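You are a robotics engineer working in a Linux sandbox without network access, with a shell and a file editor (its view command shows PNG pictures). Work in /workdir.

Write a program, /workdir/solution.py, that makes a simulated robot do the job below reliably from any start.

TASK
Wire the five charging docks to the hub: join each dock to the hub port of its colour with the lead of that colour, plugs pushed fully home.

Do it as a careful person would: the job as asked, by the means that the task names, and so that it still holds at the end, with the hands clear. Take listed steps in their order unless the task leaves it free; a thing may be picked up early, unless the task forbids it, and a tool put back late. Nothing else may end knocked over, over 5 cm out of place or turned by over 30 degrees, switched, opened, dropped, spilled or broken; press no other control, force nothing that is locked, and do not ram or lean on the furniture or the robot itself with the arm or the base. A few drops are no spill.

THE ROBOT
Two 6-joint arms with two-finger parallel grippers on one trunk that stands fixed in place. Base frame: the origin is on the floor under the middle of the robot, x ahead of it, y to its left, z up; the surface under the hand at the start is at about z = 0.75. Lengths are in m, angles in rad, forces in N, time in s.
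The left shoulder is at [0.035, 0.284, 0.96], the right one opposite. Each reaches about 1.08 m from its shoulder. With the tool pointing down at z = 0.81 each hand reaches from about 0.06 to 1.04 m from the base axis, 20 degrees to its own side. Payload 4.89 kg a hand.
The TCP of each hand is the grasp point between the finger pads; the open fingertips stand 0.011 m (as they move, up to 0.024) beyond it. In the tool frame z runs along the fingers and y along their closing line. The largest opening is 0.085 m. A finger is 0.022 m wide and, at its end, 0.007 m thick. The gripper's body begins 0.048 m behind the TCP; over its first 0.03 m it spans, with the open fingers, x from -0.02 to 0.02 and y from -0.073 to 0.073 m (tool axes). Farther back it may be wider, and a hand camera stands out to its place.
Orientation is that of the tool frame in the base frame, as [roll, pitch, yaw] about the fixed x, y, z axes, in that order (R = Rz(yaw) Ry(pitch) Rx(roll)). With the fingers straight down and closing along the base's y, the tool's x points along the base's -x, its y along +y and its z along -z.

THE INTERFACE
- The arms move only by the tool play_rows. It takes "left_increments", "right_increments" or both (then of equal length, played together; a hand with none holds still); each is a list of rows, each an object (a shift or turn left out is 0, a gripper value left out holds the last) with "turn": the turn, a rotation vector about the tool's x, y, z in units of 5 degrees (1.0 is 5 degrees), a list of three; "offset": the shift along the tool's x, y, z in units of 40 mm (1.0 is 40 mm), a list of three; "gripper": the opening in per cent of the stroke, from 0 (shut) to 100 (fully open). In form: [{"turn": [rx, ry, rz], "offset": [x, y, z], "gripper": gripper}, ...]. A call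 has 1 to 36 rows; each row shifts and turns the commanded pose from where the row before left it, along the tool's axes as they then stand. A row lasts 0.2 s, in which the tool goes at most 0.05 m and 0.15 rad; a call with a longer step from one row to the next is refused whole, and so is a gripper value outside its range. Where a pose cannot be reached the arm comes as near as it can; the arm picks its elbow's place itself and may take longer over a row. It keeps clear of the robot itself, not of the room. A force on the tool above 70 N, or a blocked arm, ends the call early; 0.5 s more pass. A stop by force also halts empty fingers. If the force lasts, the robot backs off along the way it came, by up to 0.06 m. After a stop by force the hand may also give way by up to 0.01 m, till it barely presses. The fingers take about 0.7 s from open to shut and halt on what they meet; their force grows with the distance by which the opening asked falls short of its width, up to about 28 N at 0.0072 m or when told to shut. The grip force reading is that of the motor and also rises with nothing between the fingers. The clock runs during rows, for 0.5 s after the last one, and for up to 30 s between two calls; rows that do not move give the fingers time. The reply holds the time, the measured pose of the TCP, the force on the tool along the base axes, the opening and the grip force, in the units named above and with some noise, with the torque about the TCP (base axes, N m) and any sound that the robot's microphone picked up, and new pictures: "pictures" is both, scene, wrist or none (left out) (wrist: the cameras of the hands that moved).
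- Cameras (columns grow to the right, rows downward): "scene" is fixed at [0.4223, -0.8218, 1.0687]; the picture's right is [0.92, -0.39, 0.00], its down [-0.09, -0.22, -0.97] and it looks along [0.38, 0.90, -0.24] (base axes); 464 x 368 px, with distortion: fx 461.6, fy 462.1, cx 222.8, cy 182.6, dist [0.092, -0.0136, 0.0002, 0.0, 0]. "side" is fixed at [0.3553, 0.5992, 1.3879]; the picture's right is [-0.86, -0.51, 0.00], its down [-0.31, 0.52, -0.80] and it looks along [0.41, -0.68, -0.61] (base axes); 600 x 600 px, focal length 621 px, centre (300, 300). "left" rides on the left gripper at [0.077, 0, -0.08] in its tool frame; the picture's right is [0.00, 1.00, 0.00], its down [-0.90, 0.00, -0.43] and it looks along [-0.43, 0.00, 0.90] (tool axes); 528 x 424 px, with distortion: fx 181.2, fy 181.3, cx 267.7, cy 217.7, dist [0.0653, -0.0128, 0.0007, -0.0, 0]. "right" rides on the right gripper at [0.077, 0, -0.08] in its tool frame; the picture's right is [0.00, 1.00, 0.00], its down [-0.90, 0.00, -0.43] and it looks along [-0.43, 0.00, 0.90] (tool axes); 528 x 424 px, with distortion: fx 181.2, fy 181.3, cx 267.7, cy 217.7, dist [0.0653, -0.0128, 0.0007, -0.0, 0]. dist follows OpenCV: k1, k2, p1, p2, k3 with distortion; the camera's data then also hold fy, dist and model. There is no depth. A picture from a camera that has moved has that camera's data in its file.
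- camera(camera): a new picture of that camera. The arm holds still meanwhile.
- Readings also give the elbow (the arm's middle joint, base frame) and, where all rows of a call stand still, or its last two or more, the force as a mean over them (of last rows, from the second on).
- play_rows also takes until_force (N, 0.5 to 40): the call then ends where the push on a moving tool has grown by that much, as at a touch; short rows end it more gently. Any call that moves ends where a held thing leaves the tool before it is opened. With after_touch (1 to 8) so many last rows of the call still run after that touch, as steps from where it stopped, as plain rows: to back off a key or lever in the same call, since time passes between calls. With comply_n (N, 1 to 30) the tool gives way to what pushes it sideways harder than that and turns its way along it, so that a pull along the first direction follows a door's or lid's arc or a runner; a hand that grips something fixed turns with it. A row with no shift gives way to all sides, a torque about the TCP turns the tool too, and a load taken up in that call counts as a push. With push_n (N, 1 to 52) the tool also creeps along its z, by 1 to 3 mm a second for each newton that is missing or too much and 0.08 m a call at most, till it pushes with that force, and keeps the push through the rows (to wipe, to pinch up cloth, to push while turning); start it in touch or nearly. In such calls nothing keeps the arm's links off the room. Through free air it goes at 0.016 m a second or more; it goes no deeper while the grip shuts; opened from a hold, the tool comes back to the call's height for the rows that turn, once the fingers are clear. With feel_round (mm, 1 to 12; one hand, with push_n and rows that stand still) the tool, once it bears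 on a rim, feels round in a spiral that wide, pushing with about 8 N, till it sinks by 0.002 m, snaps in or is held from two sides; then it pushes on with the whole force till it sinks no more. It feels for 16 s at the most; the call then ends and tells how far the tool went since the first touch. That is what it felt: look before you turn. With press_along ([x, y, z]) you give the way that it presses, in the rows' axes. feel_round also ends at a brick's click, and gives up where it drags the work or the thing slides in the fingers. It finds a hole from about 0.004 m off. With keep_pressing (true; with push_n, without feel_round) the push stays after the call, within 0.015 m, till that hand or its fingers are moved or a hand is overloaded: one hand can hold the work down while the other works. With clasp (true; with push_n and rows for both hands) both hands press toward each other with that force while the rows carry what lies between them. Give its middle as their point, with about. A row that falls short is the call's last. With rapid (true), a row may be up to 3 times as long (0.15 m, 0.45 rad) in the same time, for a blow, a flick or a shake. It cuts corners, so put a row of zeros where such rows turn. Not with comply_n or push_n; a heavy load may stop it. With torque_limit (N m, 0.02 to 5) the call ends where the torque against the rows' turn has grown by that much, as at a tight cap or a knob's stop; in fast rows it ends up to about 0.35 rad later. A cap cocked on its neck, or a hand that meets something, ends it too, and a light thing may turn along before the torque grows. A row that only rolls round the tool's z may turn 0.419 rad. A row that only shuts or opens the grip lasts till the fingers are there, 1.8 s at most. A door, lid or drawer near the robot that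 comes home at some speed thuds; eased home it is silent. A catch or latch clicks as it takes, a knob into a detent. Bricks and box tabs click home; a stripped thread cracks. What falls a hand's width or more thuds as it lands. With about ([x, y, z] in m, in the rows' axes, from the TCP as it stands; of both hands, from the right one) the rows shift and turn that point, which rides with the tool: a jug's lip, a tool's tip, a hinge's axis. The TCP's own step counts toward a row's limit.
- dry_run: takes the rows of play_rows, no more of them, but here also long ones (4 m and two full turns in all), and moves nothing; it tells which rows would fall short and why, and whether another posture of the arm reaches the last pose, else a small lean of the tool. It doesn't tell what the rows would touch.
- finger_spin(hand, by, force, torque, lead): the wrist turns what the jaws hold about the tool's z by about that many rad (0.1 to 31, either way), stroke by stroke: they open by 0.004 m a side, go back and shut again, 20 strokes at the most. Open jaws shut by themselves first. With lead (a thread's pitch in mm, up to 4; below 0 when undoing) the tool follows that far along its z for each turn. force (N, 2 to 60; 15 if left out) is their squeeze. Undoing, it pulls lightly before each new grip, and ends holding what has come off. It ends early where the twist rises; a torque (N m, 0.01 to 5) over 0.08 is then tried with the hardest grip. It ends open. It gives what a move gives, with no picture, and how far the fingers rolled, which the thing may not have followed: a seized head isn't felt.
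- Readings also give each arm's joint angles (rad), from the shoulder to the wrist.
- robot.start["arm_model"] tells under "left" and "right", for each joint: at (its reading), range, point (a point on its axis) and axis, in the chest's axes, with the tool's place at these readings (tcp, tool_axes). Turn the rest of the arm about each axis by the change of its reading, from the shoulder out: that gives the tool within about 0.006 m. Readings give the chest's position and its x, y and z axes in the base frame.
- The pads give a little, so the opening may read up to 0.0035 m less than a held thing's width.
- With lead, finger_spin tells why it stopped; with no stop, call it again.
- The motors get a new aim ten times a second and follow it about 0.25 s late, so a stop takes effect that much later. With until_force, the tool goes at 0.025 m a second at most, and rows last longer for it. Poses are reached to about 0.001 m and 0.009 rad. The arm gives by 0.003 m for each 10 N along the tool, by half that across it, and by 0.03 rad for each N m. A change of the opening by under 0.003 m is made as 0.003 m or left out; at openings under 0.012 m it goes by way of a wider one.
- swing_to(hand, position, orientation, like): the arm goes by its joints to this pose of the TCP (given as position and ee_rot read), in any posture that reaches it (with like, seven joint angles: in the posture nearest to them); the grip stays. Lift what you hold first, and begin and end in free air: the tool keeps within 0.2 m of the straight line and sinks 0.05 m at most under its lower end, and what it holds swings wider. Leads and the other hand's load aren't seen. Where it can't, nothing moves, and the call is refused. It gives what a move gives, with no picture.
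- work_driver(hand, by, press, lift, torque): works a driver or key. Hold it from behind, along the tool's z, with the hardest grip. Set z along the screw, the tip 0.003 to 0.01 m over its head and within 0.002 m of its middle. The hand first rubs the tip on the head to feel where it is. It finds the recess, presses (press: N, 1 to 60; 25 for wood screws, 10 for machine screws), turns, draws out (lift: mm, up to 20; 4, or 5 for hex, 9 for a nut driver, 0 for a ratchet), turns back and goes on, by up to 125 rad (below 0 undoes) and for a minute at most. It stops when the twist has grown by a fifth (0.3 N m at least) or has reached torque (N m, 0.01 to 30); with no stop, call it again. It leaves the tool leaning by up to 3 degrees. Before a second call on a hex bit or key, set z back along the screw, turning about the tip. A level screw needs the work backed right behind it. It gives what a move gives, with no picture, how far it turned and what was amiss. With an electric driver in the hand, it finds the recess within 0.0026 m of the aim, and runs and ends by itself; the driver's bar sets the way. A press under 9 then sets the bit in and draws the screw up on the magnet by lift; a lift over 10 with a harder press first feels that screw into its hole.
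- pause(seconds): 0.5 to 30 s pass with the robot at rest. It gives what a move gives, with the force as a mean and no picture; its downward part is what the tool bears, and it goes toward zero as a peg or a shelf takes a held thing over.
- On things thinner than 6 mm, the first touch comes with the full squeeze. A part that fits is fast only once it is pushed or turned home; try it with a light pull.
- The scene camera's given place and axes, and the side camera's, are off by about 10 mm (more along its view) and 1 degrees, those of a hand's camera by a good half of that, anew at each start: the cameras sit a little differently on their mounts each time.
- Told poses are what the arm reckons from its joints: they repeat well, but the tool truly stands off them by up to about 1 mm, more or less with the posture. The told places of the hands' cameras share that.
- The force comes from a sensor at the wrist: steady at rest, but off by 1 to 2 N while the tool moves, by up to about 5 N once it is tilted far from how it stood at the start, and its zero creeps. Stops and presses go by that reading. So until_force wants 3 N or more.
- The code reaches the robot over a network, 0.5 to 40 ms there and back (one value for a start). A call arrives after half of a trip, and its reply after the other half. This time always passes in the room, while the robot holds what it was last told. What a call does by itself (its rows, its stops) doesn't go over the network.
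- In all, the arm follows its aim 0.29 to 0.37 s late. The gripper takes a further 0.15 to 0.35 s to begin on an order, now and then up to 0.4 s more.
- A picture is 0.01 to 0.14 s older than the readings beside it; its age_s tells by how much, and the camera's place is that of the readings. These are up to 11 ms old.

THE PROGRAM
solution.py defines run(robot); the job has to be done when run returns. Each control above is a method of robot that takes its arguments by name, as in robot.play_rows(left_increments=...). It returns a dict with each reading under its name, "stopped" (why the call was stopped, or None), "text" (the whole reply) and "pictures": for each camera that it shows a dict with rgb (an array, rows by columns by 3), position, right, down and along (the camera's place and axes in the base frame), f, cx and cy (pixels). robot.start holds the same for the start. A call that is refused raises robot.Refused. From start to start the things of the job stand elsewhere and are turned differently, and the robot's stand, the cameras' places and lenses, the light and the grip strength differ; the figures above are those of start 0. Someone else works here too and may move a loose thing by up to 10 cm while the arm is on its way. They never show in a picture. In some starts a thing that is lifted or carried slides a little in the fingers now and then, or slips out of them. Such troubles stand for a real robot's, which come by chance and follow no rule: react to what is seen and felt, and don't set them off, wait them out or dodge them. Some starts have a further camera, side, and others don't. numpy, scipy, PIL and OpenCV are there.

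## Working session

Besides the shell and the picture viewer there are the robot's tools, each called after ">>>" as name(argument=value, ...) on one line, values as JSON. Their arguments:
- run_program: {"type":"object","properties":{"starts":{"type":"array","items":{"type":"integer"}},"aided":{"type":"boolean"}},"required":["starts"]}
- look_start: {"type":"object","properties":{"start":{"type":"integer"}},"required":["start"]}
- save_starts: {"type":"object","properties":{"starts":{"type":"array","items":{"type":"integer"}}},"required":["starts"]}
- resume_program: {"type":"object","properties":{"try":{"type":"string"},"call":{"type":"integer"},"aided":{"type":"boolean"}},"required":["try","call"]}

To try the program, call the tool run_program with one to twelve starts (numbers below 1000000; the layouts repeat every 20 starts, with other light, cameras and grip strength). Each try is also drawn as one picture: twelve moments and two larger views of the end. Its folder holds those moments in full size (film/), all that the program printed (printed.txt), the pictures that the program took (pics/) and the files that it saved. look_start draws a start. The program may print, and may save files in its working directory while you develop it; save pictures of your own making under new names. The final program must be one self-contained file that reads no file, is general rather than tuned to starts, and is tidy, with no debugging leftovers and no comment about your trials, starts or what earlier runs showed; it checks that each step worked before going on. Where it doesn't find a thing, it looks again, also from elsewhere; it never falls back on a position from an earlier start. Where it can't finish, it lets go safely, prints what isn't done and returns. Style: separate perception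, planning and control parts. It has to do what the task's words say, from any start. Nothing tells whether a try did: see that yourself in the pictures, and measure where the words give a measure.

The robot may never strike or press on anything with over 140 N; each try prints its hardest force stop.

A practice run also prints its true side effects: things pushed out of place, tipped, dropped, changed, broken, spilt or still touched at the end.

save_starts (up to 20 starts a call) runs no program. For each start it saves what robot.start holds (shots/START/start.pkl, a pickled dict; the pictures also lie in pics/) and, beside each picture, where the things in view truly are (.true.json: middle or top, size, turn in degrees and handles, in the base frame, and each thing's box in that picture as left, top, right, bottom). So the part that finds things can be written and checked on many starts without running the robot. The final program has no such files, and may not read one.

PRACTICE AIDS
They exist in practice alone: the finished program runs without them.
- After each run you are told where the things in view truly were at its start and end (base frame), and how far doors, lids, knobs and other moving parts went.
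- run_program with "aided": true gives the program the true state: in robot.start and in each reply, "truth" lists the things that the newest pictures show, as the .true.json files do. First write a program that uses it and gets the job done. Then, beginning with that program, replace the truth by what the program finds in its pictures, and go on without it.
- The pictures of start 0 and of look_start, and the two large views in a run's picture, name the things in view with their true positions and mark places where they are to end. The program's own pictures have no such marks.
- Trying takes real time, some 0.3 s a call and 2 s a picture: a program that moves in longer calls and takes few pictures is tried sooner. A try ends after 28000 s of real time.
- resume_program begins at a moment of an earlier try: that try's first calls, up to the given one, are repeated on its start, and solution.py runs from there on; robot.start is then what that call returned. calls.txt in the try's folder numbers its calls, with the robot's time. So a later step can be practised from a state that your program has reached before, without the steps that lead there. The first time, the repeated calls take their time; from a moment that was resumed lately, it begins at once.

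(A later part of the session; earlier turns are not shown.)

```bash
cd /workdir; cat src/c_planning.py; cat src/z_dev.py
```

```text
# ======================================================================================
# Planning
# ======================================================================================

TILTS = np.radians([0, 5, 10, 15])     # leaning the fingers forward adds reach
GRIP_BACK = 0.015                      # the pads' middle lies this far behind the body's front
TABLE_GAP = 0.0007                     # between the fingertips and the table
CARRY_HEIGHT = 0.064                   # of a carried plug above the table
STAGE_BACK = 0.075                     # from the ports, where a held plug is looked at
PINCH_OPENING = 0.014                  # of the fingers as they come down around a cord
PLUG_ROOM = 0.034                      # wanted between the middle of a grip and other leads
STIFFNESS = 3.2                        # of a lead's bends, against its friction on the table
FRICTIONS = (0.55, 1.0, 1.8)           # a draw should work with any of these factors on that friction
NODES, STEP = 25, 0.015                # of the model of a lead that is drawn
MAX_YAW = 2.5                          # of the hand


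def tool_at(pose, tilt):
    """The tool's pose for gripping a plug, the fingertips flush with its underside."""
    axes = turn(pitch=-tilt) @ FINGERS_DOWN
    fingertips = [-GRIP_BACK, 0, TABLE_GAP - BODY_HEIGHT / 2 + FINGER_HALF_WIDTH * np.sin(tilt)]
    return pose @ Pose(fingertips - axes[:, 2] * FINGER_REACH, axes)


def tool_on_cord(pose):
    """The tool's pose for pinching a cord that runs along a pose's x."""
    return pose @ Pose([0, 0, FINGER_REACH + TABLE_GAP - CORD_RADIUS], FINGERS_DOWN)


def as_gripped(pose, table):
    """A plug's pose once the pads have squared it: flat on the table unless it clearly is not."""
    pitch = pose.pitch if abs(pose.pitch) > 0.07 else 0.0
    grip = pose.apply([-GRIP_BACK, 0, 0])
    if not pitch and abs(grip[2] - table - BODY_HEIGHT / 2) < 0.0025:
        grip[2] = table + BODY_HEIGHT / 2
    return Pose(grip, turn(pose.yaw, pitch)).slid(x=GRIP_BACK)


def tool_in_row(row, x, y, z, yaw=0.0, tilt=0.0, roll=0.0):
    return row @ Pose([x, y, z], turn(roll=roll) @ turn(yaw, -tilt) @ FINGERS_DOWN)


def calibration_poses(row, first, last):
    """Close looks at the ports between two places along the row, with the hand turned every way."""
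    looks = ((0.0, 0.060, 0.085, 0.0, 0.35, 0.0), (0.1, 0.060, 0.090, 0.6, 0.10, 0.0),
             (0.15, 0.045, 0.075, 0.0, 0.0, 0.0), (0.2, 0.050, 0.080, 0.0, 0.55, 0.0),
             (0.3, 0.060, 0.090, -0.6, 0.10, 0.0), (0.4, 0.060, 0.100, 0.0, -0.25, 0.0),
             (0.5, 0.060, 0.095, 0.0, 0.20, 0.4), (0.6, 0.060, 0.095, 0.0, 0.20, -0.4),
             (0.7, 0.045, 0.075, 0.0, 0.0, 0.0), (0.8, 0.060, 0.090, 0.6, 0.30, 0.0),
             (0.9, 0.060, 0.090, -0.6, 0.30, 0.0), (1.0, 0.045, 0.075, 0.0, 0.0, 0.0),
             (1.0, 0.050, 0.080, 0.0, 0.55, 0.0))
    return [tool_in_row(row, -back, first + share * (last - first), height, *angles)
            for share, back, height, *angles in looks]


def survey_poses(row, variant):
    """Pairs of places from which both hands together see the table in front of the ports."""
    dx, dy = ((0.0, 0.0), (-0.04, 0.06), (0.01, -0.06))[variant % 3]
    looks = ((0.07, -0.41, -0.10, 0.09), (0.21, -0.28, -0.14, 0.21), (0.35, -0.13, -0.065, 0.0),
             (0.31, -0.15, -0.23, 0.0), (0.20, -0.28, -0.33, 0.0), (0.05, -0.42, -0.25, 0.0))
    return [{"left": tool_in_row(row, x + dx, left + dy, 0.16, tilt=tilt),
             "right": tool_in_row(row, x + dx, right + dy, 0.16, tilt=tilt)}
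            for left, right, x, tilt in looks]


class Reach:
    """What one arm can reach without stretching its elbow straight or meeting the other arm."""

    ACROSS = 0.24       # how far a hand may go to the other side

    def __init__(self, start, hand):
        model = start["arm_model"][hand]
        points, axes = np.array(model["point"]), np.array(model["axis"])
        self.side = SIDE[hand]
        self.shoulder = np.array([*points[0, :2], points[1, 2]]) + start["chest position"]
        self.length = (np.linalg.norm(np.cross(points[3] - points[1], axes[1]))
                       + np.linalg.norm(np.cross(points[4] - points[3], axes[3])))
        self.sideways = abs((points[5] - points[0]) @ axes[1])
        self.wrist = abs((points[6] - points[5]) @ axes[5])
        self.tool = abs((model["tcp"] - points[5]) @ axes[6])

    def covers(self, tool, margin=0.018):
        wrist = tool.p - tool.R[:, 2] * self.tool - self.shoulder
        heading = np.arctan2(wrist[1], wrist[0]) + self.side * np.arcsin(
            min(1.0, self.sideways / np.hypot(*wrist[:2])))
        outward, across = turn(heading).T[:2]
        link = np.cross(tool.R[:, 2], across)
        wrist = wrist - link / np.linalg.norm(link) * self.wrist
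        return np.hypot(wrist @ outward, wrist[2]) < self.length - margin and self.side * tool.p[1] > -self.ACROSS

    def nearest(self, tool):
        """The pose itself, or one drawn toward the arm's foot until it is in reach."""
        inward = (self.shoulder - tool.p) * [1, 1, 0]
        while not self.covers(tool):
            tool = tool.shifted(0.005 * inward / np.linalg.norm(inward))
        return tool


def outline(lead):
    """Points that, grown by a cord's radius, cover a lead with its plugs."""
    body = grid(np.arange(-0.024, 0.007, 0.005), [-0.0055, 0, 0.0055], [0])
    plugs = [plug.pose.apply(body) for plug in lead.plugs.values() if plug is not None]
    return np.vstack([lead.points, *plugs, *(() if lead.whole else lead.pieces)])


def crossing_counts(start, ends, line):
    """How often the straight ways from one point to several others cross a line, seen from above."""
    start, ends, line = (points[..., :2] @ [1, 1j] for points in (start, ends, line))
    local = (line - start) / (ends - start)[:, None]
    return np.sum((local.imag[:, 1:] * local.imag[:, :-1] < 0) & (np.abs(local.real[:, 1:] - 0.5) < 0.5), axis=1)


def finger_room(grip, opening, obstacles):
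    """How far fingers that come down around a level pose stay from some points of leads."""
    local = grip.local(obstacles)
    beyond = np.abs(local[:, :2]) - [FINGER_HALF_WIDTH, opening / 2 + FINGER_THICKNESS]
    return np.min(beyond.max(axis=1) - CORD_RADIUS - 0.15 * np.maximum(local[:, 2], 0), initial=1.0)


def trailed(nodes, drag, pinched, steps, count):
    """How a springy line that rubs on the table follows when one of its links is led on.

    pinched and steps hold one case each, drag a row of the nodes' friction for each case.
    Yields the shapes after each of count steps.
    """
    nodes, steps = nodes @ [1, 1j], (steps @ [1, 1j])[:, None]
    links = np.diff(nodes)
    numbers, unit = np.arange(len(links)), np.eye(len(links))
    between = 1.0 * (numbers < np.arange(len(nodes))[:, None]) - (numbers < pinched[:, None, None])
    bends = np.diff(unit, axis=0)
    springs = STIFFNESS * (bends.T @ bends + 2 * unit * unit[pinched, None])
    angles, moves = np.zeros((len(pinched), len(links))), steps
    for done in range(1, count + 1):
        levers = between * (1j * links * np.exp(1j * angles))[:, None]
        for _ in range(3):
            rubbing = (levers.conj() * (drag / (np.abs(moves) + 0.001))[..., None]).transpose(0, 2, 1)
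            change = np.linalg.solve(springs + (rubbing @ levers).real,
                                     -springs @ angles[..., None] - (rubbing.sum(axis=2) * steps).real[..., None])
            moves = steps + (levers @ change)[..., 0]
        angles = angles + change[..., 0]
        shapes = nodes[pinched, None] + done * steps + (between @ (links * np.exp(1j * angles))[..., None])[..., 0]
        yield np.stack([shapes.real, shapes.imag], -1)


class Outcome(Enum):
    """What came of a job that brought no plug home."""
    DRAWN = auto()
    LAID = auto()       # a plug was moved to another spot
    MISSED = auto()     # a plug could not be gripped
    FAILED = auto()     # a gripped plug did not get home


@dataclass
class Carry:
    """Take a plug by its body, and plug it in or lay it down again."""
    plug: Plug
    hand: str
    tilt: float
    opening: float
    to_port: bool
    cost: float
    spot: Pose = None       # where to lay it down, also if plugging in fails

    @property
    def colour(self):
        return self.plug.colour


@dataclass
class Draw:
    """Pinch a cord and draw its lead along the table."""
    colour: str
    hand: str
    pinch: Pose
    shift: np.ndarray
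    lift: float


class Planner:
    """Chooses the next job from the state of the bench.

    Leads that are hooked into each other are unhooked first.  A lead is finished before the next
    is begun, and only while it can be lifted without being wound round another one; else it is
    first drawn out from beneath.
    """

    MAX_TRIES = 12      # jobs on one lead that bring no plug home

    def __init__(self, bench, reach, seated, outcomes, last_lifted):
        self.bench, self.row, self.ports, self.leads = bench, bench.row, bench.ports, bench.leads
        self.reach, self.seated, self.outcomes, self.last_lifted = reach, seated, outcomes, last_lifted

    def _plan_view(self, points):
        return self.row.local(points)[..., :2]

    def _foreign(self, lead):
        return np.vstack([FAR_AWAY] + [outline(other) for other in self.leads.values() if other is not lead])

    def _loose_kinds(self, lead):
        return [kind for kind in KINDS if (lead.colour, kind) not in self.seated]

    def _uppers(self, lead):
        """The leads that lie on this one.  Finished ones do, unless it has been lifted since."""
        uppers = {}
        for crossing in self.bench.crossings:
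            if crossing.lower == lead.colour:
                uppers[crossing.upper] = self.leads[crossing.upper]
            elif crossing.upper == lead.colour != self.last_lifted and self.leads[crossing.lower].anchored:
                uppers[crossing.lower] = self.leads[crossing.lower]
        return list(uppers.values())

    def _trapped(self, lead, shapes):
        """For shapes of a lead, round how many wired leads it would be wound on the way to its ports."""
        ways = np.concatenate([
            np.linspace(shapes[:, -KINDS.index(kind)], self._plan_view(self.ports[lead.colour, kind].p), 24)
            for kind in self._loose_kinds(lead)]).swapaxes(0, 1)
        count = np.zeros(len(shapes))
        for upper in self._uppers(lead):
            if upper.anchored:
                tree = cKDTree(self._plan_view(upper.points))
                count += np.all([tree.query(line, distance_upper_bound=0.012)[0].min(axis=1) < 1
                                 for line in (shapes, ways)], axis=0)
        return count

    def _clears_housings(self, tool, opening):
        fingers = ((0.011, 0.008, FINGER_REACH), (0.011, 0.012, -0.008), (0.0195, 0.012, -0.016),
                   (0.0135, 0.030, -0.020), (0.020, 0.040, -0.040), (0.040, 0.040, -0.065))
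        points = self.row.local(tool.apply([[sx * x, sy * (opening / 2 + y), z]
                                            for x, y, z in fingers for sx in (-1, 1) for sy in (-1, 1)]))
        return bool(np.all((points[:, 0] < -0.002) | (points[:, 2] > HOUSING_HEIGHT)))

    # ---- carrying a plug -------------------------------------------------------------

    def _inserters(self, key):
        """The hands and tilts that can push a plug into this port."""
        port = self.ports[key]
        poses = port.slid(x=0.005), port.slid(x=-0.012, z=CARRY_HEIGHT - SLOT_HEIGHT)
        return [(hand, tilt) for tilt in TILTS for hand in HANDS
                if all(self.reach[hand].covers(tool_at(pose, tilt)) for pose in poses)]

    def _carries(self, lead, plug):
        """The ways to take a plug with the fingers clear of everything else."""
        pose = as_gripped(plug.pose, self.row.p[2])
        if plug.misfit > GOOD_FIT or abs(pose.yaw) > MAX_YAW or abs(pose.pitch) > 0.45:
            return
        grip = Pose(pose.apply([-GRIP_BACK, 0, 0]), turn(pose.yaw))
        rest = replace(lead, points=lead.from_end(plug.kind)[20:], plugs={**lead.plugs, plug.kind: None}, pieces=())
        obstacles = np.vstack([self._foreign(lead), outline(rest)])
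        opening = plug.span + np.clip(0.005 + 2 * finger_room(grip, plug.span + 0.007, obstacles), 0.005, 0.009)
        room = finger_room(grip, opening, obstacles)
        if room < 0 and not plug.in_port:
            return
        inserters = self._inserters(plug.key)
        for hand in HANDS:
            for tilt in TILTS:
                tool = tool_at(pose, tilt)
                if (self.reach[hand].covers(tool) and self.reach[hand].covers(tool.raised(CARRY_HEIGHT))
                        and (plug.in_port or self._clears_housings(tool, opening))):
                    to_port = (hand, tilt) in inserters and not plug.on_side and abs(pose.pitch) < 0.25
                    yield Carry(plug, hand, tilt, opening, to_port,
                                (not to_port) + 2 * tilt + 0.2 * (room < 0.003) - 0.1 * SIDE[hand] * pose.p[1])

    def _apart(self, lead, kind, points=None):
        """How far points (or its port) lie beside a plug's other end, toward the side where it belongs."""
        port, far_port = (self.ports[lead.colour, k].p for k in (kind, *set(KINDS) - {kind}))
        points = port if points is None else points
        return (points - lead.from_end(kind)[-1]) @ self.row.R[:, 1] * np.sign((port - far_port) @ self.row.R[:, 1])

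    def _leading_kinds(self, lead):
        """The loose plugs that can go to their ports without passing the other end, which would make a loop."""
        loose = self._loose_kinds(lead)
        return [kind for kind in loose if self._apart(lead, kind) > 0.03 or lead.anchored or len(loose) == 1]

    def _cells(self):
        """Places on the table for the front of a plug."""
        return self.row.apply(grid(np.arange(-0.22, -0.04, 0.005), np.arange(-0.5, 0.5, 0.005), [BODY_HEIGHT / 2]))

    def _free_spot(self, job):
        """A clear place where the job's hand can lay its plug and one that reaches its port can take it."""
        plug, lead, port = job.plug, self.leads[job.plug.colour], self.ports[job.plug.key]
        cells = self._cells()
        other_end, tree = lead.from_end(plug.kind)[-1], cKDTree(self._foreign(lead)[:, :2])
        lean = np.clip(1.5 * (cells[:, 1] - other_end[1]), -0.5, 0.5)
        headings = np.column_stack([np.cos(lean), np.sin(lean)])
        room = [tree.query(cells[:, :2] - back * headings)[0] for back in (GRIP_BACK, 0.05, 0.08)]
        costs = (np.linalg.norm(cells - port.p, axis=1) * (1.5 if job.to_port else 1.0)
                 + np.linalg.norm(cells - plug.pose.p, axis=1)
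                 + 40 * np.maximum(PLUG_ROOM - room[0], 0) + 8 * np.maximum(0.015 - np.minimum(*room[1:]), 0)
                 + 10 * np.maximum(0.07 - self._apart(lead, plug.kind, cells), 0)
                 + 100 * np.maximum(np.linalg.norm(cells - other_end, axis=1) - 0.72 * LEAD_LENGTH, 0) * bool(lead.anchored))
< truncated lines 291-338 >
...line) - 1)], cells, other.points) == 1) & (room > 0.021)
                  & (np.abs(moved - 0.085) < 0.06) & (np.abs(chords / (pivot * SPACING) - 0.88) < 0.14))
        for job in self._carries(lead, lead.plugs[kind]):
            for cell in np.flatnonzero(usable):
                spot = Pose(cells[cell], turn(np.arctan2(*headings[cell, ::-1])))
                tool = tool_at(spot, job.tilt)
                if self.reach[job.hand].covers(tool.raised(CARRY_HEIGHT)) and self._clears_housings(tool, job.opening):
                    yield replace(job, to_port=False, spot=spot, cost=costs[cell] + job.tilt)

    def _unhook(self):
        """The easiest move that leaves one of two hooked leads wholly on top, or None."""
        loose = [lead for lead in self.leads.values() if lead.whole and not lead.anchored]
        return min((job for lead, other in permutations(loose, 2) if len(self.outcomes[lead.colour]) < 3
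                    for kind in KINDS for job in self._unhookings(lead, kind, other)),
                   key=lambda job: job.cost, default=None)

    # ---- drawing a lead --------------------------------------------------------------

    def _anchors(self, lead):
        """The ports that hold an end of a lead, by kind."""
        return {kind: self.ports[lead.colour, kind].p for kind in KINDS
                if kind in lead.anchored or (lead.colour, kind) in self.seated}

    def _pinches(self, lead):
        """Places on a cord, by the number of their link in the model, where the fingers have room."""
        foreign, pinches = self._foreign(lead), {}
        for link in range(NODES - 1):
            index = round((link + 0.5) / (NODES - 1) * (len(lead.points) - 1))
            if min(index, len(lead.points) - 1 - index) * SPACING < 0.048 or any(
                    np.linalg.norm(lead.points[index] - port) < 0.125 for port in self._anchors(lead).values()):
                continue
            along = lead.points[index + 2] - lead.points[index - 2]
            pinch = Pose(lead.points[index], turn(np.arctan(along[1] / (along[0] + 1e-9))))
            own = np.delete(lead.points, np.s_[max(index - 10, 0):index + 11], axis=0)
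            if (finger_room(pinch, PINCH_OPENING, np.vstack([foreign, own])) > 0.002
                    and self._clears_housings(tool_on_cord(pinch), PINCH_OPENING)):
                pinches[link] = pinch
        return pinches

    def _shape_costs(self, lead, shapes):
        """How badly a lead would lie in these shapes."""
        room = cKDTree(self._plan_view(self._foreign(lead))).query(shapes, distance_upper_bound=0.05)[0]
        costs = (self._trapped(lead, shapes) + 0.5 * np.mean(room < 0.012, axis=1)
                 + 10 * np.maximum(np.abs(shapes[..., 1]).max(axis=1) - 0.54, 0)
                 + 10 * np.maximum(shapes[..., 0].max(axis=1) + 0.03, 0) * (not lead.anchored)
                 + 10 * np.maximum(np.mean(shapes[..., 0] < -TABLE_DEPTH, axis=1) - 0.64, 0))
        for kind in self._loose_kinds(lead):
            line, gaps = (values[:, ::1 - 2 * KINDS.index(kind)] for values in (shapes, room))
            own = np.linalg.norm(line[:, 7:] - line[:, 1:2], axis=-1).min(axis=1)
            yaw = np.abs(np.arctan2(*(line[:, 0] - line[:, 2]).T[::-1]))
            crowding = (np.maximum(PLUG_ROOM - np.minimum(gaps[:, 1], own - 0.01), 0)
                        + np.maximum(0.022 - gaps[:, 0], 0) + 0.3 * np.maximum(0.012 - gaps[:, 2:4].min(axis=1), 0))
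            costs += ((25 if kind in self._leading_kinds(lead) else 6) * crowding
                      + 30 * np.maximum(0.055 - TABLE_DEPTH - line[:, 1, 0], 0)
                      + 15 * np.maximum(line[:, 1, 0] + 0.05, 0)
                      + 0.05 * yaw + np.maximum(yaw - MAX_YAW + 0.5, 0))
        return costs

    def _draw(self, lead, least):
        """The draw of at least so many steps that leaves a lead best placed for little effort, or None."""
        pinches, uppers = self._pinches(lead), self._uppers(lead)
        if not pinches:
            return None
        lift = 0.010 if uppers else 0.035
        nodes = self._plan_view(lead.points[np.rint(np.linspace(0, len(lead.points) - 1, NODES)).astype(int)])
        pinched, angles, frictions = grid(list(pinches), np.radians(np.arange(0, 360, 15)), FRICTIONS).T
        pinched, steps = pinched.astype(int), STEP * np.column_stack([np.cos(angles), np.sin(angles)])
        from_pinch = np.abs(np.arange(NODES) - pinched[:, None] - 0.5) * len(lead.points) * SPACING / NODES
        drag = frictions[:, None] * np.minimum(from_pinch / (0.065 + 1.6 * lift), 1) ** 4
        for kind, end in zip(KINDS, ([0, 1], [-1, -2])):
            drag[:, end] = 100 if kind in lead.anchored else 6 * drag[:, end]
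        over = cKDTree(self._plan_view(np.vstack([FAR_AWAY] + [upper.points for upper in uppers])))
        others = cKDTree(self._plan_view(self._foreign(lead)))
        start = self._plan_view([pinches[link].p for link in pinched])
        costs, barred = [], np.zeros(len(pinched), bool)
        for count, shapes in enumerate(trailed(nodes, drag, pinched, steps, 17), 1):
            pinch = start + count * steps
            barred |= (over.query(pinch)[0] < 0.018) | (pinch[:, 0] > -0.05)
            for kind, port in self._anchors(lead).items():
                before, after = (np.linalg.norm(at - self._plan_view(port), axis=1) for at in (start, pinch))
                barred |= after > np.maximum(0.85 * from_pinch[:, -KINDS.index(kind)] * (kind in lead.anchored), before)
            cost = self._shape_costs(lead, shapes) + STEP * count + 0.2 * (others.query(pinch)[0] < 0.022)
            cost = np.where(barred | (count < least), np.inf, cost)
            costs.append(cost.reshape(-1, len(FRICTIONS)).mean(axis=1))
        pinched, steps = pinched[::len(FRICTIONS)], steps[::len(FRICTIONS)]
        costs = np.array(costs)
        for done, case in zip(*np.unravel_index(np.argsort(costs, axis=None)[:200], costs.shape)):
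            pinch, shift = pinches[pinched[case]], self.row.R[:, :2] @ steps[case] * (done + 1)
            tools = [tool_on_cord(pose).raised(0.05) for pose in (pinch, pinch.shifted(shift))]
            for hand in sorted(HANDS, key=lambda hand: -SIDE[hand] * (pinch.p + shift / 2)[1]):
                if costs[done, case] < np.inf and all(map(self.reach[hand].covers, tools)):
                    return Draw(lead.colour, hand, pinch, shift, lift)
        return None

    # ---- the order of the leads ------------------------------------------------------

    def _burial(self, lead, colour):
        """What it costs to draw a lead out of the arch that the lead of this colour will make."""
        a, b = (self.row.local(self.ports[colour, kind].p)[1] for kind in KINDS)
        x, y = self._plan_view(lead.points).T
        bow = np.sqrt(max(2 * ((LEAD_LENGTH - 2 * SLEEVE_END) / np.pi) ** 2 - ((a - b) / 2) ** 2, 0))
        inside = 1 - ((y - (a + b) / 2) / (abs(a - b) / 2 + 0.02)) ** 2
        depth = (SLEEVE_END + 0.02 + bow * np.sqrt(np.maximum(inside, 0))) * (inside > 0)
        buried = x + depth > 0
        return 0.2 + (x + depth).max() + 5 * max(depth[buried].max() - 0.18, 0) if buried.any() else 0.0

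    def _tugging(self, crossing):
        """What it costs to wire the lower lead of a crossing first: most, if much cord must slide through."""
        lead, slides = self.leads[crossing.lower], [0.0]
        for kind in self._loose_kinds(lead):
            slack = np.argmin(np.linalg.norm(lead.from_end(kind) - crossing.point, axis=1)) * SPACING
            slides.append(np.linalg.norm(self.ports[lead.colour, kind].p - crossing.point) - slack)
        return 0.8 + 5 * max(slides)

    def _order(self):
        """The unfinished leads in the order that needs the least drawing."""
        open_leads = [colour for colour, lead in self.leads.items() if self._loose_kinds(lead)]
        done = [colour for colour in COLOURS if all((colour, kind) in self.seated for kind in KINDS)]
        burial = {(a, b): self._burial(self.leads[a], b) for a in open_leads for b in COLOURS}
        tugging = Counter()
        for crossing in self.bench.crossings:
            tugging[crossing.lower, crossing.upper] += self._tugging(crossing)

        def cost(order):
            return sum(max((burial[colour, other] for other in (*done, *order[:rank])), default=0.0)
                       + sum(tugging[colour, other] for other in order[rank:])
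                       + rank * (10 * bool(self._anchors(self.leads[colour])) + 0.3 * (colour == self.last_lifted))
                       - rank * (not self.leads[colour].whole)
                       for rank, colour in enumerate(order))

        return [self.leads[colour] for colour in min(permutations(open_leads), key=cost)]

    def _advance(self, lead):
        """The next job on one lead, or None."""
        outcomes, carry = self.outcomes[lead.colour], self._carry(lead)
        drawn = outcomes.count(Outcome.DRAWN)
        trapped = self._trapped(lead, self._plan_view(lead.points)[None])[0] and drawn < 4
        if carry is not None and (carry.plug.in_port or not (trapped or outcomes[-2:] == [Outcome.MISSED] * 2)):
            return carry
        return self._draw(lead, 2 + drawn) or carry

    def choose(self):
        """The next job, or None."""
        jobs = (self._advance(lead) for lead in self._order() if len(self.outcomes[lead.colour]) < self.MAX_TRIES)
        return self._unhook() or next(filter(None, jobs), None)



# ---- development wrapper (not part of the final program) ----
import pickle, time, functools, traceback, builtins
np.set_printoptions(precision=1, suppress=True, linewidth=200)
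_LOG = open("log.txt", "w"); _T = {}; _N = [0]; _clock = [0.0]
def dbg(*a):
    builtins.print("[%d %.0f]" % (_N[0], _clock[0]), *a, file=_LOG, flush=True)
def print(*a):
    dbg("PRINT", *a)
    if str(a[0]).startswith(("Done", "Not done")): builtins.print(*a)
def _pp(p): return "(%.1f %.1f %.1f | y%.1f p%.1f r%.1f)" % (*(p.p * 1e3), *np.degrees([p.yaw, p.pitch, p.roll]))
def _tr(key):
    t = _T.get("%s %s plug" % (key[1], key[0]))
    if not t: return "T?"
    y = np.radians(t["yaw"] + 90); c = np.array(t["centre"]) + np.array([np.cos(y), np.sin(y), 0]) * (0.013 if key[1] == "wide" else 0.014)
    return "T(%.0f %.0f %.0f | y%.0f t%.0f h%.0f)" % (*(c * 1e3), t["yaw"] + 90, t["tilt"], 1e3 * np.diff(t["foot_top_z"])[0])
class _Spy:
    def __init__(s, robot):
        s.r = robot; s.start = robot.start; s.Refused = robot.Refused; s.f = open("calls.pkl", "wb"); s._save("start", {}, robot.start)
    def _save(s, name, kw, rep):
        for t in rep.get("truth", []) or []: _T[t["name"]] = t
        d = dict(rep); d["pictures"] = {k: {**v, "rgb": cv2.imencode(".png", v["rgb"], [16, 1])[1]} for k, v in (rep.get("pictures") or {}).items()}
        pickle.dump((name, kw, d), s.f); s.f.flush()
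    def __getattr__(s, name):
        def call(**kw):
            rep = getattr(s.r, name)(**kw); _N[0] += 1; _clock[0] = rep.get("clock", _clock[0]); s._save(name, kw, rep)
            if rep.get("stopped"): dbg("STOP", rep["stopped"][:75], [rep.get(h + "_ft_force") for h in HANDS])
            if rep.get("heard"): dbg("HEARD", rep["heard"])
            return rep
        return call
def _wrap(cls, name, after=None, before=None):
    f = getattr(cls, name) if cls else globals()[name]
    @functools.wraps(f)
    def g(*a, **k):
        if before: before(*a, **k)
        r = f(*a, **k)
        if after: after(r, *a, **k)
        return r
    setattr(cls, name, g) if cls else globals().__setitem__(name, g)
_fit = [0]
_wrap(None, "fit_plug", lambda r, *a, **k: _fit.__setitem__(0, r[2]))
_wrap(None, "calibrate", lambda r, S, row: dbg("calib", len(S), None if r is None else (r[0] * 1e3, len(r[1]), np.mean(list(r[1].values()), 0)[[0, 2]] * 1e3)))
_B = open("bench.pkl", "wb"); _W = []
def _lead(L): return L.colour[0] + str(len(L.points) * 5) + "".join(" -" if p is None else " P" if p.in_port else " (%.0f %.0f %.0f y%.0f p%.0f r%.0f f%.2f)" % (*(p.pose.p * 1e3 - [0, 0, 750]), *np.degrees([p.pose.yaw, p.pose.pitch, p.pose.roll]), p.misfit) for p in L.plugs.values())
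def _pl(p): return None if p is None else dict(colour=p.colour, kind=p.kind, pose=(p.pose.p, p.pose.R), width=p.width, misfit=p.misfit, in_port=p.in_port)
def _survey(b, s, *a):
    dbg("SURVEY", len(b.views), " | ".join(_lead(L) for L in b.leads.values() if len(L.anchored) < 2 or not L.whole), "X", " ".join(x.upper[0] + ">" + x.lower[0] for x in b.crossings))
    pickle.dump(dict(n=_N[0], nviews=len(b.views), mount=s.arms.mount, row=(s.row.p, s.row.R), table=s.table, ports={h: {k: p.p for k, p in v.items()} for h, v in s.ports.items()}, seated=set(s.seated), last=s.last_lifted, snapped=set(s.snapped), outcomes={c: [o.name for o in v] for c, v in s.outcomes.items()},
        leads={c: (L.points, {k: _pl(p) for k, p in L.plugs.items()}) for c, L in b.leads.items()}, crossings=[(x.lower, x.upper, x.point) for x in b.crossings], truth=dict(_T)), _B); _B.flush()
_wrap(Wiring, "survey", _survey)
def _job(s, j):
    if isinstance(j, Draw): dbg("DRAW", j.colour, j.hand, _pp(j.pinch), "by", j.shift[:2] * 1e3, "lift", j.lift)
    else: dbg("CARRY", j.plug.kind, j.plug.colour, _pp(j.plug.pose), j.hand, "tilt%.0f open%.0f" % (np.degrees(j.tilt), j.opening * 1e3), "-> port" if j.to_port else "-> spot", _pp(j.spot))
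    pickle.dump(dict(n=_N[0], job=dict(colour=j.colour, pinch=(j.pinch.p, j.pinch.R), shift=j.shift) if isinstance(j, Draw) else dict(key=j.plug.key, at=j.plug.pose.p, spot=j.spot.p, to_port=j.to_port)), _B); _B.flush()
_wrap(Wiring, "do", before=_job)
_wrap(Wiring, "locate", lambda r, s, h, p, *a: dbg("  locate", _pp(r), "f%.2f" % _fit[0], _tr(p.key), "w%.1f" % (1e3 * s.arms.opening(h))))
_E = [None]
_wrap(None, "body_ends", lambda r, *a: _E.__setitem__(0, r))
_wrap(None, "find_cord", lambda r, *a: dbg("  cord", r))
_wrap(Wiring, "come_down", lambda r, *a, **k: r and dbg("  short %.1f" % (r * 1e3)))
_wrap(Arms, "grip", lambda r, s, h, o, **k: o == 0 and dbg("  grip %.1f" % (1e3 * s.opening(h))))
_wrap(Wiring, "has_slid", lambda r, s, j, hold: dbg("  slid", r, _E[0] - hold.edges, _pp(s.arms.pose(j.hand) @ hold.pose), _tr(j.plug.key)))
_F = []
_wrap(Arms, "move", lambda r, s, t, **k: _F.append((s.pose(list(t)[0]).p[0] * 1e3, s.force(list(t)[0]), s.heard("snap"))))
_wrap(Wiring, "push", lambda r, s, *a: dbg("  push", r, " ".join("%.1f:%.0f%s" % (x, -f[0], "*" * n) for x, f, n in _F), "lat", _F[-1][1][1:]), lambda *a: _F.clear())
_wrap(None, "fit_seated_plug", lambda r, v, key, port: dbg("  seat", key, None if r is None else round(-port.local(r.p)[0] * 1e3, 1), r and round(np.degrees(r.yaw), 1), "f%.2f" % _fit[0], _tr(key)))
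_run = run
def run(robot):
    t = time.time()
    try: _run(_Spy(robot))
    except Exception: dbg(traceback.format_exc()); raise
    dbg("real", round(time.time() - t), "cpu", round(time.process_time()))
```

>>> run_program(starts=[1,2,3,4,6,10,11], aided=true)

```text
start 1: the program ran to its end; ended at 914 s after 458 calls; force stops 0; side effects: none; picture: runs/012_start1/film.png
truly, at the start (base frame, m): blue charging lead middle [0.72, 0.289, 0.752]; wide blue plug middle [0.843, 0.256, 0.754], turned -89.0 degrees; small blue plug middle [0.84, 0.326, 0.754], turned -89.0 degrees; red charging lead middle [0.597, -0.007, 0.751]; wide red plug middle [0.715, -0.053, 0.754], turned -96.0 degrees; small red plug middle [0.721, 0.017, 0.754], turned -96.0 degrees; orange charging lead middle [0.715, -0.081, 0.754]; wide orange plug middle [0.828, -0.028, 0.754], turned -81.0 degrees; small orange plug middle [0.838, -0.097, 0.754], turned -81.0 degrees; yellow charging lead middle [0.638, -0.183, 0.752]; wide yellow plug middle [0.765, -0.174, 0.754], turned -70.0 degrees; small yellow plug middle [0.739, -0.108, 0.754], turned -70.0 degrees; green charging lead middle [0.592, -0.381, 0.751]; wide green plug middle [0.672, -0.282, 0.754], turned -55.0 degrees; small green plug middle [0.711, -0.34, 0.754], turned -55.0 degrees
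truly, at the end (base frame, m): blue charging lead middle [0.772, 0.007, 0.77]; wide blue plug middle [0.887, -0.085, 0.789], turned -91.0 degrees; small blue plug middle [0.886, 0.095, 0.788], turned -90.0 degrees; red charging lead middle [0.8, 0.115, 0.769]; wide red plug middle [0.887, -0.045, 0.789], turned -90.0 degrees; small red plug middle [0.886, 0.275, 0.788], turned -89.0 degrees; orange charging lead middle [0.778, -0.238, 0.767]; wide orange plug middle [0.887, -0.125, 0.788], turned -90.0 degrees; small orange plug middle [0.886, -0.355, 0.788], turned -90.0 degrees; yellow charging lead middle [0.773, 0.092, 0.769]; wide yellow plug middle [0.887, -0.005, 0.788], turned -91.0 degrees; small yellow plug middle [0.886, 0.185, 0.788], turned -90.0 degrees; green charging lead middle [0.768, -0.208, 0.769]; wide green plug middle [0.887, -0.165, 0.788], turned -90.0 degrees; small green plug middle [0.886, -0.265, 0.788], turned -90.0 degrees; docked smartwatch middle [0.948, -0.355, 0.814], turned -90.0 degrees
Done: all ten plugs are home.

start 2: the program ran to its end; ended at 895 s after 450 calls; force stops 0; side effects: none; picture: runs/012_start2/film.png
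truly, at the start (base frame, m): blue charging lead middle [0.589, 0.188, 0.75]; wide blue plug middle [0.691, 0.115, 0.755], turned -110.0 degrees; small blue plug middle [0.715, 0.18, 0.754], turned -109.0 degrees; red charging lead middle [0.712, 0.127, 0.752]; wide red plug middle [0.832, 0.084, 0.754], turned -94.0 degrees; small red plug middle [0.836, 0.154, 0.754], turned -94.0 degrees; orange charging lead middle [0.674, -0.016, 0.752]; wide orange plug middle [0.799, -0.04, 0.754], turned -117.0 degrees; small orange plug middle [0.766, -0.102, 0.754], turned -117.0 degrees; yellow charging lead middle [0.719, -0.186, 0.752]; wide yellow plug middle [0.819, -0.264, 0.754], turned -112.0 degrees; small yellow plug middle [0.844, -0.198, 0.754], turned -112.0 degrees; green charging lead middle [0.726, -0.43, 0.752]; wide green plug middle [0.807, -0.332, 0.754], turned -56.0 degrees; small green plug middle [0.845, -0.391, 0.754], turned -56.0 degrees; docked smartwatch middle [0.948, -0.265, 0.814], turned -90.0 degrees
truly, at the end (base frame, m): blue charging lead middle [0.772, 0.006, 0.767]; wide blue plug middle [0.887, -0.085, 0.788], turned -91.0 degrees; small blue plug middle [0.886, 0.095, 0.788], turned -90.0 degrees; red charging lead middle [0.8, 0.115, 0.769]; wide red plug middle [0.887, -0.045, 0.788], turned -90.0 degrees; small red plug middle [0.886, 0.275, 0.788], turned -89.0 degrees; orange charging lead middle [0.778, -0.24, 0.771]; wide orange plug middle [0.887, -0.125, 0.788], turned -90.0 degrees; small orange plug middle [0.885, -0.354, 0.788], turned -91.0 degrees; yellow charging lead middle [0.774, 0.088, 0.768]; wide yellow plug middle [0.887, -0.005, 0.788], turned -90.0 degrees; small yellow plug middle [0.886, 0.185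, 0.788], turned -90.0 degrees; green charging lead middle [0.768, -0.209, 0.767]; wide green plug middle [0.887, -0.165, 0.788], turned -90.0 degrees; small green plug middle [0.886, -0.265, 0.788], turned -90.0 degrees; docked smartwatch middle [0.948, -0.355, 0.814], turned -90.0 degrees
Done: all ten plugs are home.

start 3: the program ran to its end; ended at 811 s after 416 calls; force stops 0; side effects: none; picture: runs/012_start3/film.png
truly, at the start (base frame, m): blue charging lead middle [0.702, 0.208, 0.752]; wide blue plug middle [0.795, 0.122, 0.754], turned -117.0 degrees; small blue plug middle [0.826, 0.185, 0.754], turned -117.0 degrees; red charging lead middle [0.597, -0.036, 0.751]; wide red plug middle [0.722, -0.058, 0.754], turned -84.0 degrees; small red plug middle [0.714, 0.012, 0.754], turned -84.0 degrees; orange charging lead middle [0.719, -0.142, 0.752]; wide orange plug middle [0.829, -0.077, 0.754], turned -75.0 degrees; small orange plug middle [0.845, -0.145, 0.754], turned -75.0 degrees; yellow charging lead middle [0.643, -0.276, 0.752]; wide yellow plug middle [0.77, -0.278, 0.754], turned -75.0 degrees; small yellow plug middle [0.75, -0.211, 0.754], turned -75.0 degrees; green charging lead middle [0.672, -0.469, 0.752]; wide green plug middle [0.786, -0.413, 0.754], turned -80.0 degrees; small green plug middle [0.797, -0.483, 0.754], turned -80.0 degrees
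truly, at the end (base frame, m): blue charging lead middle [0.772, -0.094, 0.769]; wide blue plug middle [0.887, -0.185, 0.788], turned -90.0 degrees; small blue plug middle [0.886, -0.005, 0.788], turned -90.0 degrees; red charging lead middle [0.8, 0.014, 0.769]; wide red plug middle [0.887, -0.145, 0.788], turned -90.0 degrees; small red plug middle [0.886, 0.175, 0.788], turned -90.0 degrees; orange charging lead middle [0.778, -0.34, 0.771]; wide orange plug middle [0.887, -0.225, 0.788], turned -90.0 degrees; small orange plug middle [0.886, -0.455, 0.788], turned -90.0 degrees; yellow charging lead middle [0.773, -0.014, 0.768]; wide yellow plug middle [0.887, -0.105, 0.788], turned -91.0 degrees; small yellow plug middle [0.886, 0.085, 0.788], turned -90.0 degrees; green charging lead middle [0.768, -0.313, 0.767]; wide green plug middle [0.887, -0.265, 0.788], turned -90.0 degrees; small green plug middle [0.886, -0.365, 0.788], turned -90.0 degrees; docked smartwatch middle [0.948, -0.455, 0.814], turned -90.0 degrees
Done: all ten plugs are home.

start 4: the program ran to its end; ended at 795 s after 395 calls; force stops 0; side effects: none; picture: runs/012_start4/film.png
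truly, at the start (base frame, m): blue charging lead middle [0.669, 0.207, 0.752]; wide blue plug middle [0.785, 0.155, 0.754], turned -98.0 degrees; small blue plug middle [0.794, 0.224, 0.754], turned -98.0 degrees; red charging lead middle [0.707, 0.022, 0.752]; wide red plug middle [0.834, 0.015, 0.754], turned -77.0 degrees; small red plug middle [0.817, 0.083, 0.754], turned -77.0 degrees; orange charging lead middle [0.674, -0.144, 0.752]; wide orange plug middle [0.758, -0.05, 0.754], turned -58.0 degrees; small orange plug middle [0.795, -0.109, 0.754], turned -58.0 degrees; yellow charging lead middle [0.633, -0.181, 0.753]; wide yellow plug middle [0.761, -0.164, 0.754], turned -65.0 degrees; small yellow plug middle [0.728, -0.102, 0.754], turned -62.0 degrees; green charging lead middle [0.669, -0.413, 0.752]; wide green plug middle [0.793, -0.386, 0.754], turned -94.0 degrees; small green plug middle [0.787, -0.456, 0.754], turned -94.0 degrees; docked smartwatch middle [0.948, 0.225, 0.814], turned -90.0 degrees
truly, at the end (base frame, m): blue charging lead middle [0.772, -0.044, 0.769]; wide blue plug middle [0.887, -0.135, 0.788], turned -90.0 degrees; small blue plug middle [0.886, 0.045, 0.788], turned -90.0 degrees; red charging lead middle [0.8, 0.064, 0.769]; wide red plug middle [0.887, -0.095, 0.788], turned -91.0 degrees; small red plug middle [0.886, 0.225, 0.788], turned -90.0 degrees; orange charging lead middle [0.778, -0.291, 0.771]; wide orange plug middle [0.887, -0.175, 0.788], turned -90.0 degrees; small orange plug middle [0.886, -0.405, 0.788], turned -90.0 degrees; yellow charging lead middle [0.774, 0.037, 0.769]; wide yellow plug middle [0.887, -0.055, 0.789], turned -90.0 degrees; small yellow plug middle [0.886, 0.135,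 0.788], turned -90.0 degrees; green charging lead middle [0.768, -0.269, 0.767]; wide green plug middle [0.887, -0.215, 0.788], turned -90.0 degrees; small green plug middle [0.886, -0.315, 0.788], turned -90.0 degrees; docked smartwatch middle [0.948, -0.405, 0.814], turned -90.0 degrees
Done: all ten plugs are home.

start 6: the program ran to its end; ended at 796 s after 399 calls; force stops 0; side effects: none; picture: runs/012_start6/film.png
truly, at the start (base frame, m): blue charging lead middle [0.564, 0.236, 0.746]; wide blue plug middle [0.687, 0.209, 0.754], turned -86.0 degrees; small blue plug middle [0.681, 0.279, 0.754], turned -86.0 degrees; red charging lead middle [0.734, 0.143, 0.752]; wide red plug middle [0.857, 0.114, 0.754], turned -87.0 degrees; small red plug middle [0.853, 0.184, 0.754], turned -87.0 degrees; orange charging lead middle [0.714, 0.009, 0.752]; wide orange plug middle [0.838, 0.037, 0.754], turned -93.0 degrees; small orange plug middle [0.833, -0.033, 0.754], turned -93.0 degrees; yellow charging lead middle [0.69, -0.233, 0.752]; wide yellow plug middle [0.817, -0.229, 0.754], turned -72.0 degrees; small yellow plug middle [0.794, -0.163, 0.754], turned -72.0 degrees; green charging lead middle [0.649, -0.418, 0.752]; wide green plug middle [0.721, -0.314, 0.754], turned -51.0 degrees; small green plug middle [0.765, -0.369, 0.754], turned -51.0 degrees; docked smartwatch middle [0.948, 0.275, 0.814], turned -90.0 degrees
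truly, at the end (base frame, m): blue charging lead middle [0.772, 0.003, 0.767]; wide blue plug middle [0.887, -0.085, 0.788], turned -90.0 degrees; small blue plug middle [0.885, 0.095, 0.786], turned -90.0 degrees; red charging lead middle [0.8, 0.115, 0.769]; wide red plug middle [0.887, -0.045, 0.788], turned -90.0 degrees; small red plug middle [0.886, 0.275, 0.788], turned -90.0 degrees; orange charging lead middle [0.778, -0.24, 0.77]; wide orange plug middle [0.887, -0.125, 0.787], turned -90.0 degrees; small orange plug middle [0.886, -0.355, 0.788], turned -90.0 degrees; yellow charging lead middle [0.774, 0.089, 0.768]; wide yellow plug middle [0.887, -0.005, 0.789], turned -91.0 degrees; small yellow plug middle [0.886, 0.185, 0.788], turned -90.0 degrees; green charging lead middle [0.768, -0.214, 0.766]; wide green plug middle [0.887, -0.165, 0.788], turned -90.0 degrees; small green plug middle [0.886, -0.265, 0.788], turned -90.0 degrees; docked smartwatch middle [0.948, -0.355, 0.814], turned -90.0 degrees
Done: all ten plugs are home.

start 10: the program ran to its end; ended at 867 s after 445 calls; force stops 0; side effects: none; picture: runs/012_start10/film.png
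truly, at the start (base frame, m): blue charging lead middle [0.733, 0.117, 0.752]; wide blue plug middle [0.86, 0.127, 0.754], turned -69.0 degrees; small blue plug middle [0.834, 0.192, 0.754], turned -69.0 degrees; red charging lead middle [0.672, 0.006, 0.752]; wide red plug middle [0.782, -0.059, 0.754], turned -104.0 degrees; small red plug middle [0.798, 0.009, 0.754], turned -104.0 degrees; orange charging lead middle [0.681, -0.147, 0.752]; wide orange plug middle [0.807, -0.155, 0.754], turned -110.0 degrees; small orange plug middle [0.783, -0.22, 0.754], turned -110.0 degrees; yellow charging lead middle [0.724, -0.248, 0.752]; wide yellow plug middle [0.827, -0.322, 0.754], turned -110.0 degrees; small yellow plug middle [0.85, -0.256, 0.754], turned -110.0 degrees; green charging lead middle [0.637, -0.41, 0.752]; wide green plug middle [0.764, -0.404, 0.754], turned -103.0 degrees; small green plug middle [0.746, -0.472, 0.754], turned -103.0 degrees; docked smartwatch middle [0.948, -0.455, 0.814], turned -90.0 degrees
truly, at the end (base frame, m): blue charging lead middle [0.772, -0.096, 0.769]; wide blue plug middle [0.887, -0.185, 0.788], turned -90.0 degrees; small blue plug middle [0.886, -0.005, 0.788], turned -90.0 degrees; red charging lead middle [0.8, 0.014, 0.768]; wide red plug middle [0.887, -0.145, 0.788], turned -90.0 degrees; small red plug middle [0.886, 0.175, 0.788], turned -90.0 degrees; orange charging lead middle [0.778, -0.34, 0.77]; wide orange plug middle [0.887, -0.225, 0.787], turned -90.0 degrees; small orange plug middle [0.886, -0.455, 0.788], turned -90.0 degrees; yellow charging lead middle [0.774, -0.014, 0.768]; wide yellow plug middle [0.887, -0.105, 0.788], turned -90.0 degrees; small yellow plug middle [0.886,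 0.085, 0.788], turned -90.0 degrees; green charging lead middle [0.768, -0.319, 0.766]; wide green plug middle [0.887, -0.265, 0.788], turned -90.0 degrees; small green plug middle [0.886, -0.365, 0.788], turned -90.0 degrees; docked smartwatch middle [0.948, -0.455, 0.814], turned -90.0 degrees
Done: all ten plugs are home.

start 11: the program ran to its end; ended at 853 s after 431 calls; force stops 0; side effects: none; picture: runs/012_start11/film.png
truly, at the start (base frame, m): blue charging lead middle [0.669, 0.129, 0.752]; wide blue plug middle [0.795, 0.115, 0.754], turned -80.0 degrees; small blue plug middle [0.782, 0.184, 0.754], turned -80.0 degrees; red charging lead middle [0.685, -0.019, 0.752]; wide red plug middle [0.806, -0.059, 0.754], turned -92.0 degrees; small red plug middle [0.808, 0.011, 0.754], turned -92.0 degrees; orange charging lead middle [0.732, -0.173, 0.752]; wide orange plug middle [0.84, -0.106, 0.754], turned -74.0 degrees; small orange plug middle [0.858, -0.174, 0.754], turned -74.0 degrees; yellow charging lead middle [0.687, -0.22, 0.753]; wide yellow plug middle [0.815, -0.226, 0.754], turned -77.0 degrees; small yellow plug middle [0.796, -0.158, 0.754], turned -77.0 degrees; green charging lead middle [0.69, -0.4, 0.752]; wide green plug middle [0.809, -0.445, 0.754], turned -126.0 degrees; small green plug middle [0.766, -0.5, 0.754], turned -126.0 degrees; docked smartwatch middle [0.948, -0.365, 0.814], turned -90.0 degrees
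truly, at the end (base frame, m): blue charging lead middle [0.772, -0.096, 0.769]; wide blue plug middle [0.887, -0.185, 0.788], turned -91.0 degrees; small blue plug middle [0.886, -0.005, 0.788], turned -90.0 degrees; red charging lead middle [0.8, 0.014, 0.769]; wide red plug middle [0.887, -0.145, 0.788], turned -91.0 degrees; small red plug middle [0.886, 0.175, 0.788], turned -90.0 degrees; orange charging lead middle [0.778, -0.34, 0.771]; wide orange plug middle [0.887, -0.225, 0.788], turned -89.0 degrees; small orange plug middle [0.886, -0.455, 0.788], turned -90.0 degrees; yellow charging lead middle [0.774, -0.015, 0.768]; wide yellow plug middle [0.887, -0.105, 0.788], turned -90.0 degrees; small yellow plug middle [0.886, 0.085, 0.788], turned -90.0 degrees; green charging lead middle [0.768, -0.323, 0.767]; wide green plug middle [0.887, -0.265, 0.788], turned -90.0 degrees; small green plug middle [0.886, -0.365, 0.788], turned -90.0 degrees; docked smartwatch middle [0.948, -0.455, 0.814], turned -90.0 degrees
Done: all ten plugs are home.
```

```bash
cd /workdir; for s in 1 2 3 4 6 10 11; do echo "== $s"; grep -E "PRINT|STOP|HEARD.*(thud|knock|fall)|DRAW|-> spot|slid True|push False" runs/012_start$s/log.txt | cut -c1-190; done; grep -E "seat \('blue', 'small'\)" runs/012_start6/log.txt
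```

```text
== 1
[152 311]   push False 873.7:6 873.8:10 873.9:17 873.9:20 874.0:25 lat [-3.3  7.4]
[174 344] DRAW yellow right (653.4 -215.5 752.3 | y23.8 p-0.0 r0.0) by [-64.9  37.5] lift 0.01
[180 360] STOP stopped in row 9 (right hand): the force on the tool changed by as much as  [[-0.5, -0.6, -0.6], [-0.8, -0.3, 1.5]]
[327 648] DRAW blue left (780.9 254.1 752.5 | y1.0 p-0.0 r0.0) by [-39.   22.5] lift 0.01
[333 662] STOP stopped in row 9 (left hand): the force on the tool changed by as much as w [[-0.7, -0.3, 0.8], [-0.1, -0.1, -0.4]]
[348 688] DRAW blue left (659.8 338.9 751.9 | y0.5 p-0.0 r0.0) by [-45.   0.] lift 0.035
[353 700] STOP stopped in row 9 (left hand): the force on the tool changed by as much as w [[-0.2, 0.1, 0.7], [0.5, 0.0, -0.1]]
[368 730] CARRY wide blue (802.6 273.0 754.2 | y-4.5 p-0.1 r2.4) left tilt0 open26 -> spot (849.6 59.8 753.6 | y-24.4 p0.0 r0.0)
[458 914] PRINT Done: all ten plugs are home.
== 2
[36 81] DRAW blue left (657.9 200.5 753.8 | y-18.0 p0.0 r0.0) by [-52.  30.] lift 0.035
[41 94] STOP stopped in row 8 (left hand): the force on the tool changed by as much as w [[0.2, 0.1, 0.5], [0.2, -0.1, -0.4]]
[56 126] DRAW blue left (651.8 130.8 755.0 | y-16.0 p0.0 r0.0) by [  0. -60.] lift 0.035
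[61 138] STOP stopped in row 8 (left hand): the force on the tool changed by as much as w [[-0.2, 0.2, 0.9], [-0.2, -0.1, -0.3]]
[206 409] CARRY small yellow (856.8 -203.0 755.2 | y-22.0 p-0.9 r1.5) right tilt0 open22 -> spot (795.0 -149.8 754.9 | y9.8 p-0.0 r0.0)
[358 709] DRAW orange right (594.5 15.0 753.1 | y84.8 p-0.0 r0.0) by [-144.9  -38.9] lift 0.01
[364 724] STOP stopped in row 8 (right hand): the force on the tool changed by as much as  [[-0.3, -0.6, 0.8], [0.1, -0.4, 0.6]]
[450 895] PRINT Done: all ten plugs are home.
== 3
[152 301]   push False 875.8:4 875.9:9 876.0:12 876.1:20 876.2:24 lat [-2.9  3.7]
[238 451] DRAW orange right (671.8 -67.8 752.2 | y-59.5 p0.0 r0.0) by [-188.4  -50.4] lift 0.01
[244 466] STOP stopped in row 9 (right hand): the force on the tool changed by as much as  [[0.4, 0.2, 0.5], [-0.4, -0.1, 0.6]]
[323 625] DRAW blue left (622.1 217.2 751.6 | y-72.0 p0.0 r0.0) by [-26. -15.] lift 0.035
[329 638] STOP stopped in row 8 (left hand): the force on the tool changed by as much as w [[0.2, -0.4, 0.9], [-0.1, 0.3, 0.3]]
[416 811] PRINT Done: all ten plugs are home.
== 4
[301 603] DRAW blue left (590.3 192.8 751.9 | y-59.6 p0.0 r0.0) by [-29.   -7.7] lift 0.035
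[307 617] STOP stopped in row 9 (left hand): the force on the tool changed by as much as w [[-0.1, 0.4, 1.1], [0.7, 0.2, 0.0]]
[395 795] PRINT Done: all ten plugs are home.
== 6
[151 313]   push False 872.0:8 872.1:12 872.2:17 872.3:21 872.4:24 lat [-3.4  5.9]
[239 468] DRAW orange right (635.3 -9.8 752.1 | y-51.4 p0.0 r0.0) by [-130.4  -34.8] lift 0.01
[245 483] STOP stopped in row 9 (right hand): the force on the tool changed by as much as  [[0.9, -0.3, 0.3], [-0.2, -0.5, 0.7]]
[399 796] PRINT Done: all ten plugs are home.
== 10
[103 202] CARRY small yellow (863.0 -260.7 754.9 | y-20.1 p-0.5 r1.0) right tilt0 open22 -> spot (854.8 -50.4 754.1 | y23.6 p-0.0 r0.0)
[317 616] DRAW blue left (651.9 91.6 752.0 | y-77.4 p0.0 r0.0) by [-103.9   60.1] lift 0.01
[323 629] STOP stopped in row 9 (left hand): the force on the tool changed by as much as w [[-0.3, 0.0, 0.6], [0.1, -0.1, 0.3]]
[390 765]   push False 873.3:10 873.3:13 873.4:16 873.6:24 lat [5.4 4. ]
[391 766]   slid True [ 2.6 -1.6] (888.1 -5.3 788.2 | y-0.3 p-0.2 r-0.0) T(890 -5 787 | y0 t89 h9)
[395 774] PRINT blue lead: the plug has slid in the fingers
[445 867] PRINT Done: all ten plugs are home.
== 11
[229 444] DRAW orange right (685.9 -80.5 752.5 | y-56.5 p0.0 r0.0) by [-142.9  -82.5] lift 0.01
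[234 459] STOP stopped in row 9 (right hand): the force on the tool changed by as much as  [[-0.5, -0.1, -0.2], [-0.7, -0.1, 0.8]]
[317 622] DRAW blue left (584.8 126.8 752.5 | y73.5 p-0.0 r0.0) by [-26.  15.] lift 0.035
[323 635] STOP stopped in row 8 (left hand): the force on the tool changed by as much as w [[-0.5, 0.7, 1.4], [-0.1, 0.3, -0.3]]
[372 735] DRAW blue left (733.9 81.1 755.0 | y73.6 p-0.0 r0.0) by [-29.   -7.8] lift 0.01
[377 747] STOP stopped in row 9 (left hand): the force on the tool changed by as much as w [[0.1, 0.8, 1.0], [-0.4, 0.3, 0.0]]
[431 853] PRINT Done: all ten plugs are home.
[386 768]   seat ('blue', 'small') 1.5 -0.0 f0.09 T(899 95 786 | y0 t95 h13)
[396 790]   seat ('blue', 'small') 1.1 -0.5 f0.09 T(899 95 786 | y0 t95 h13)
```

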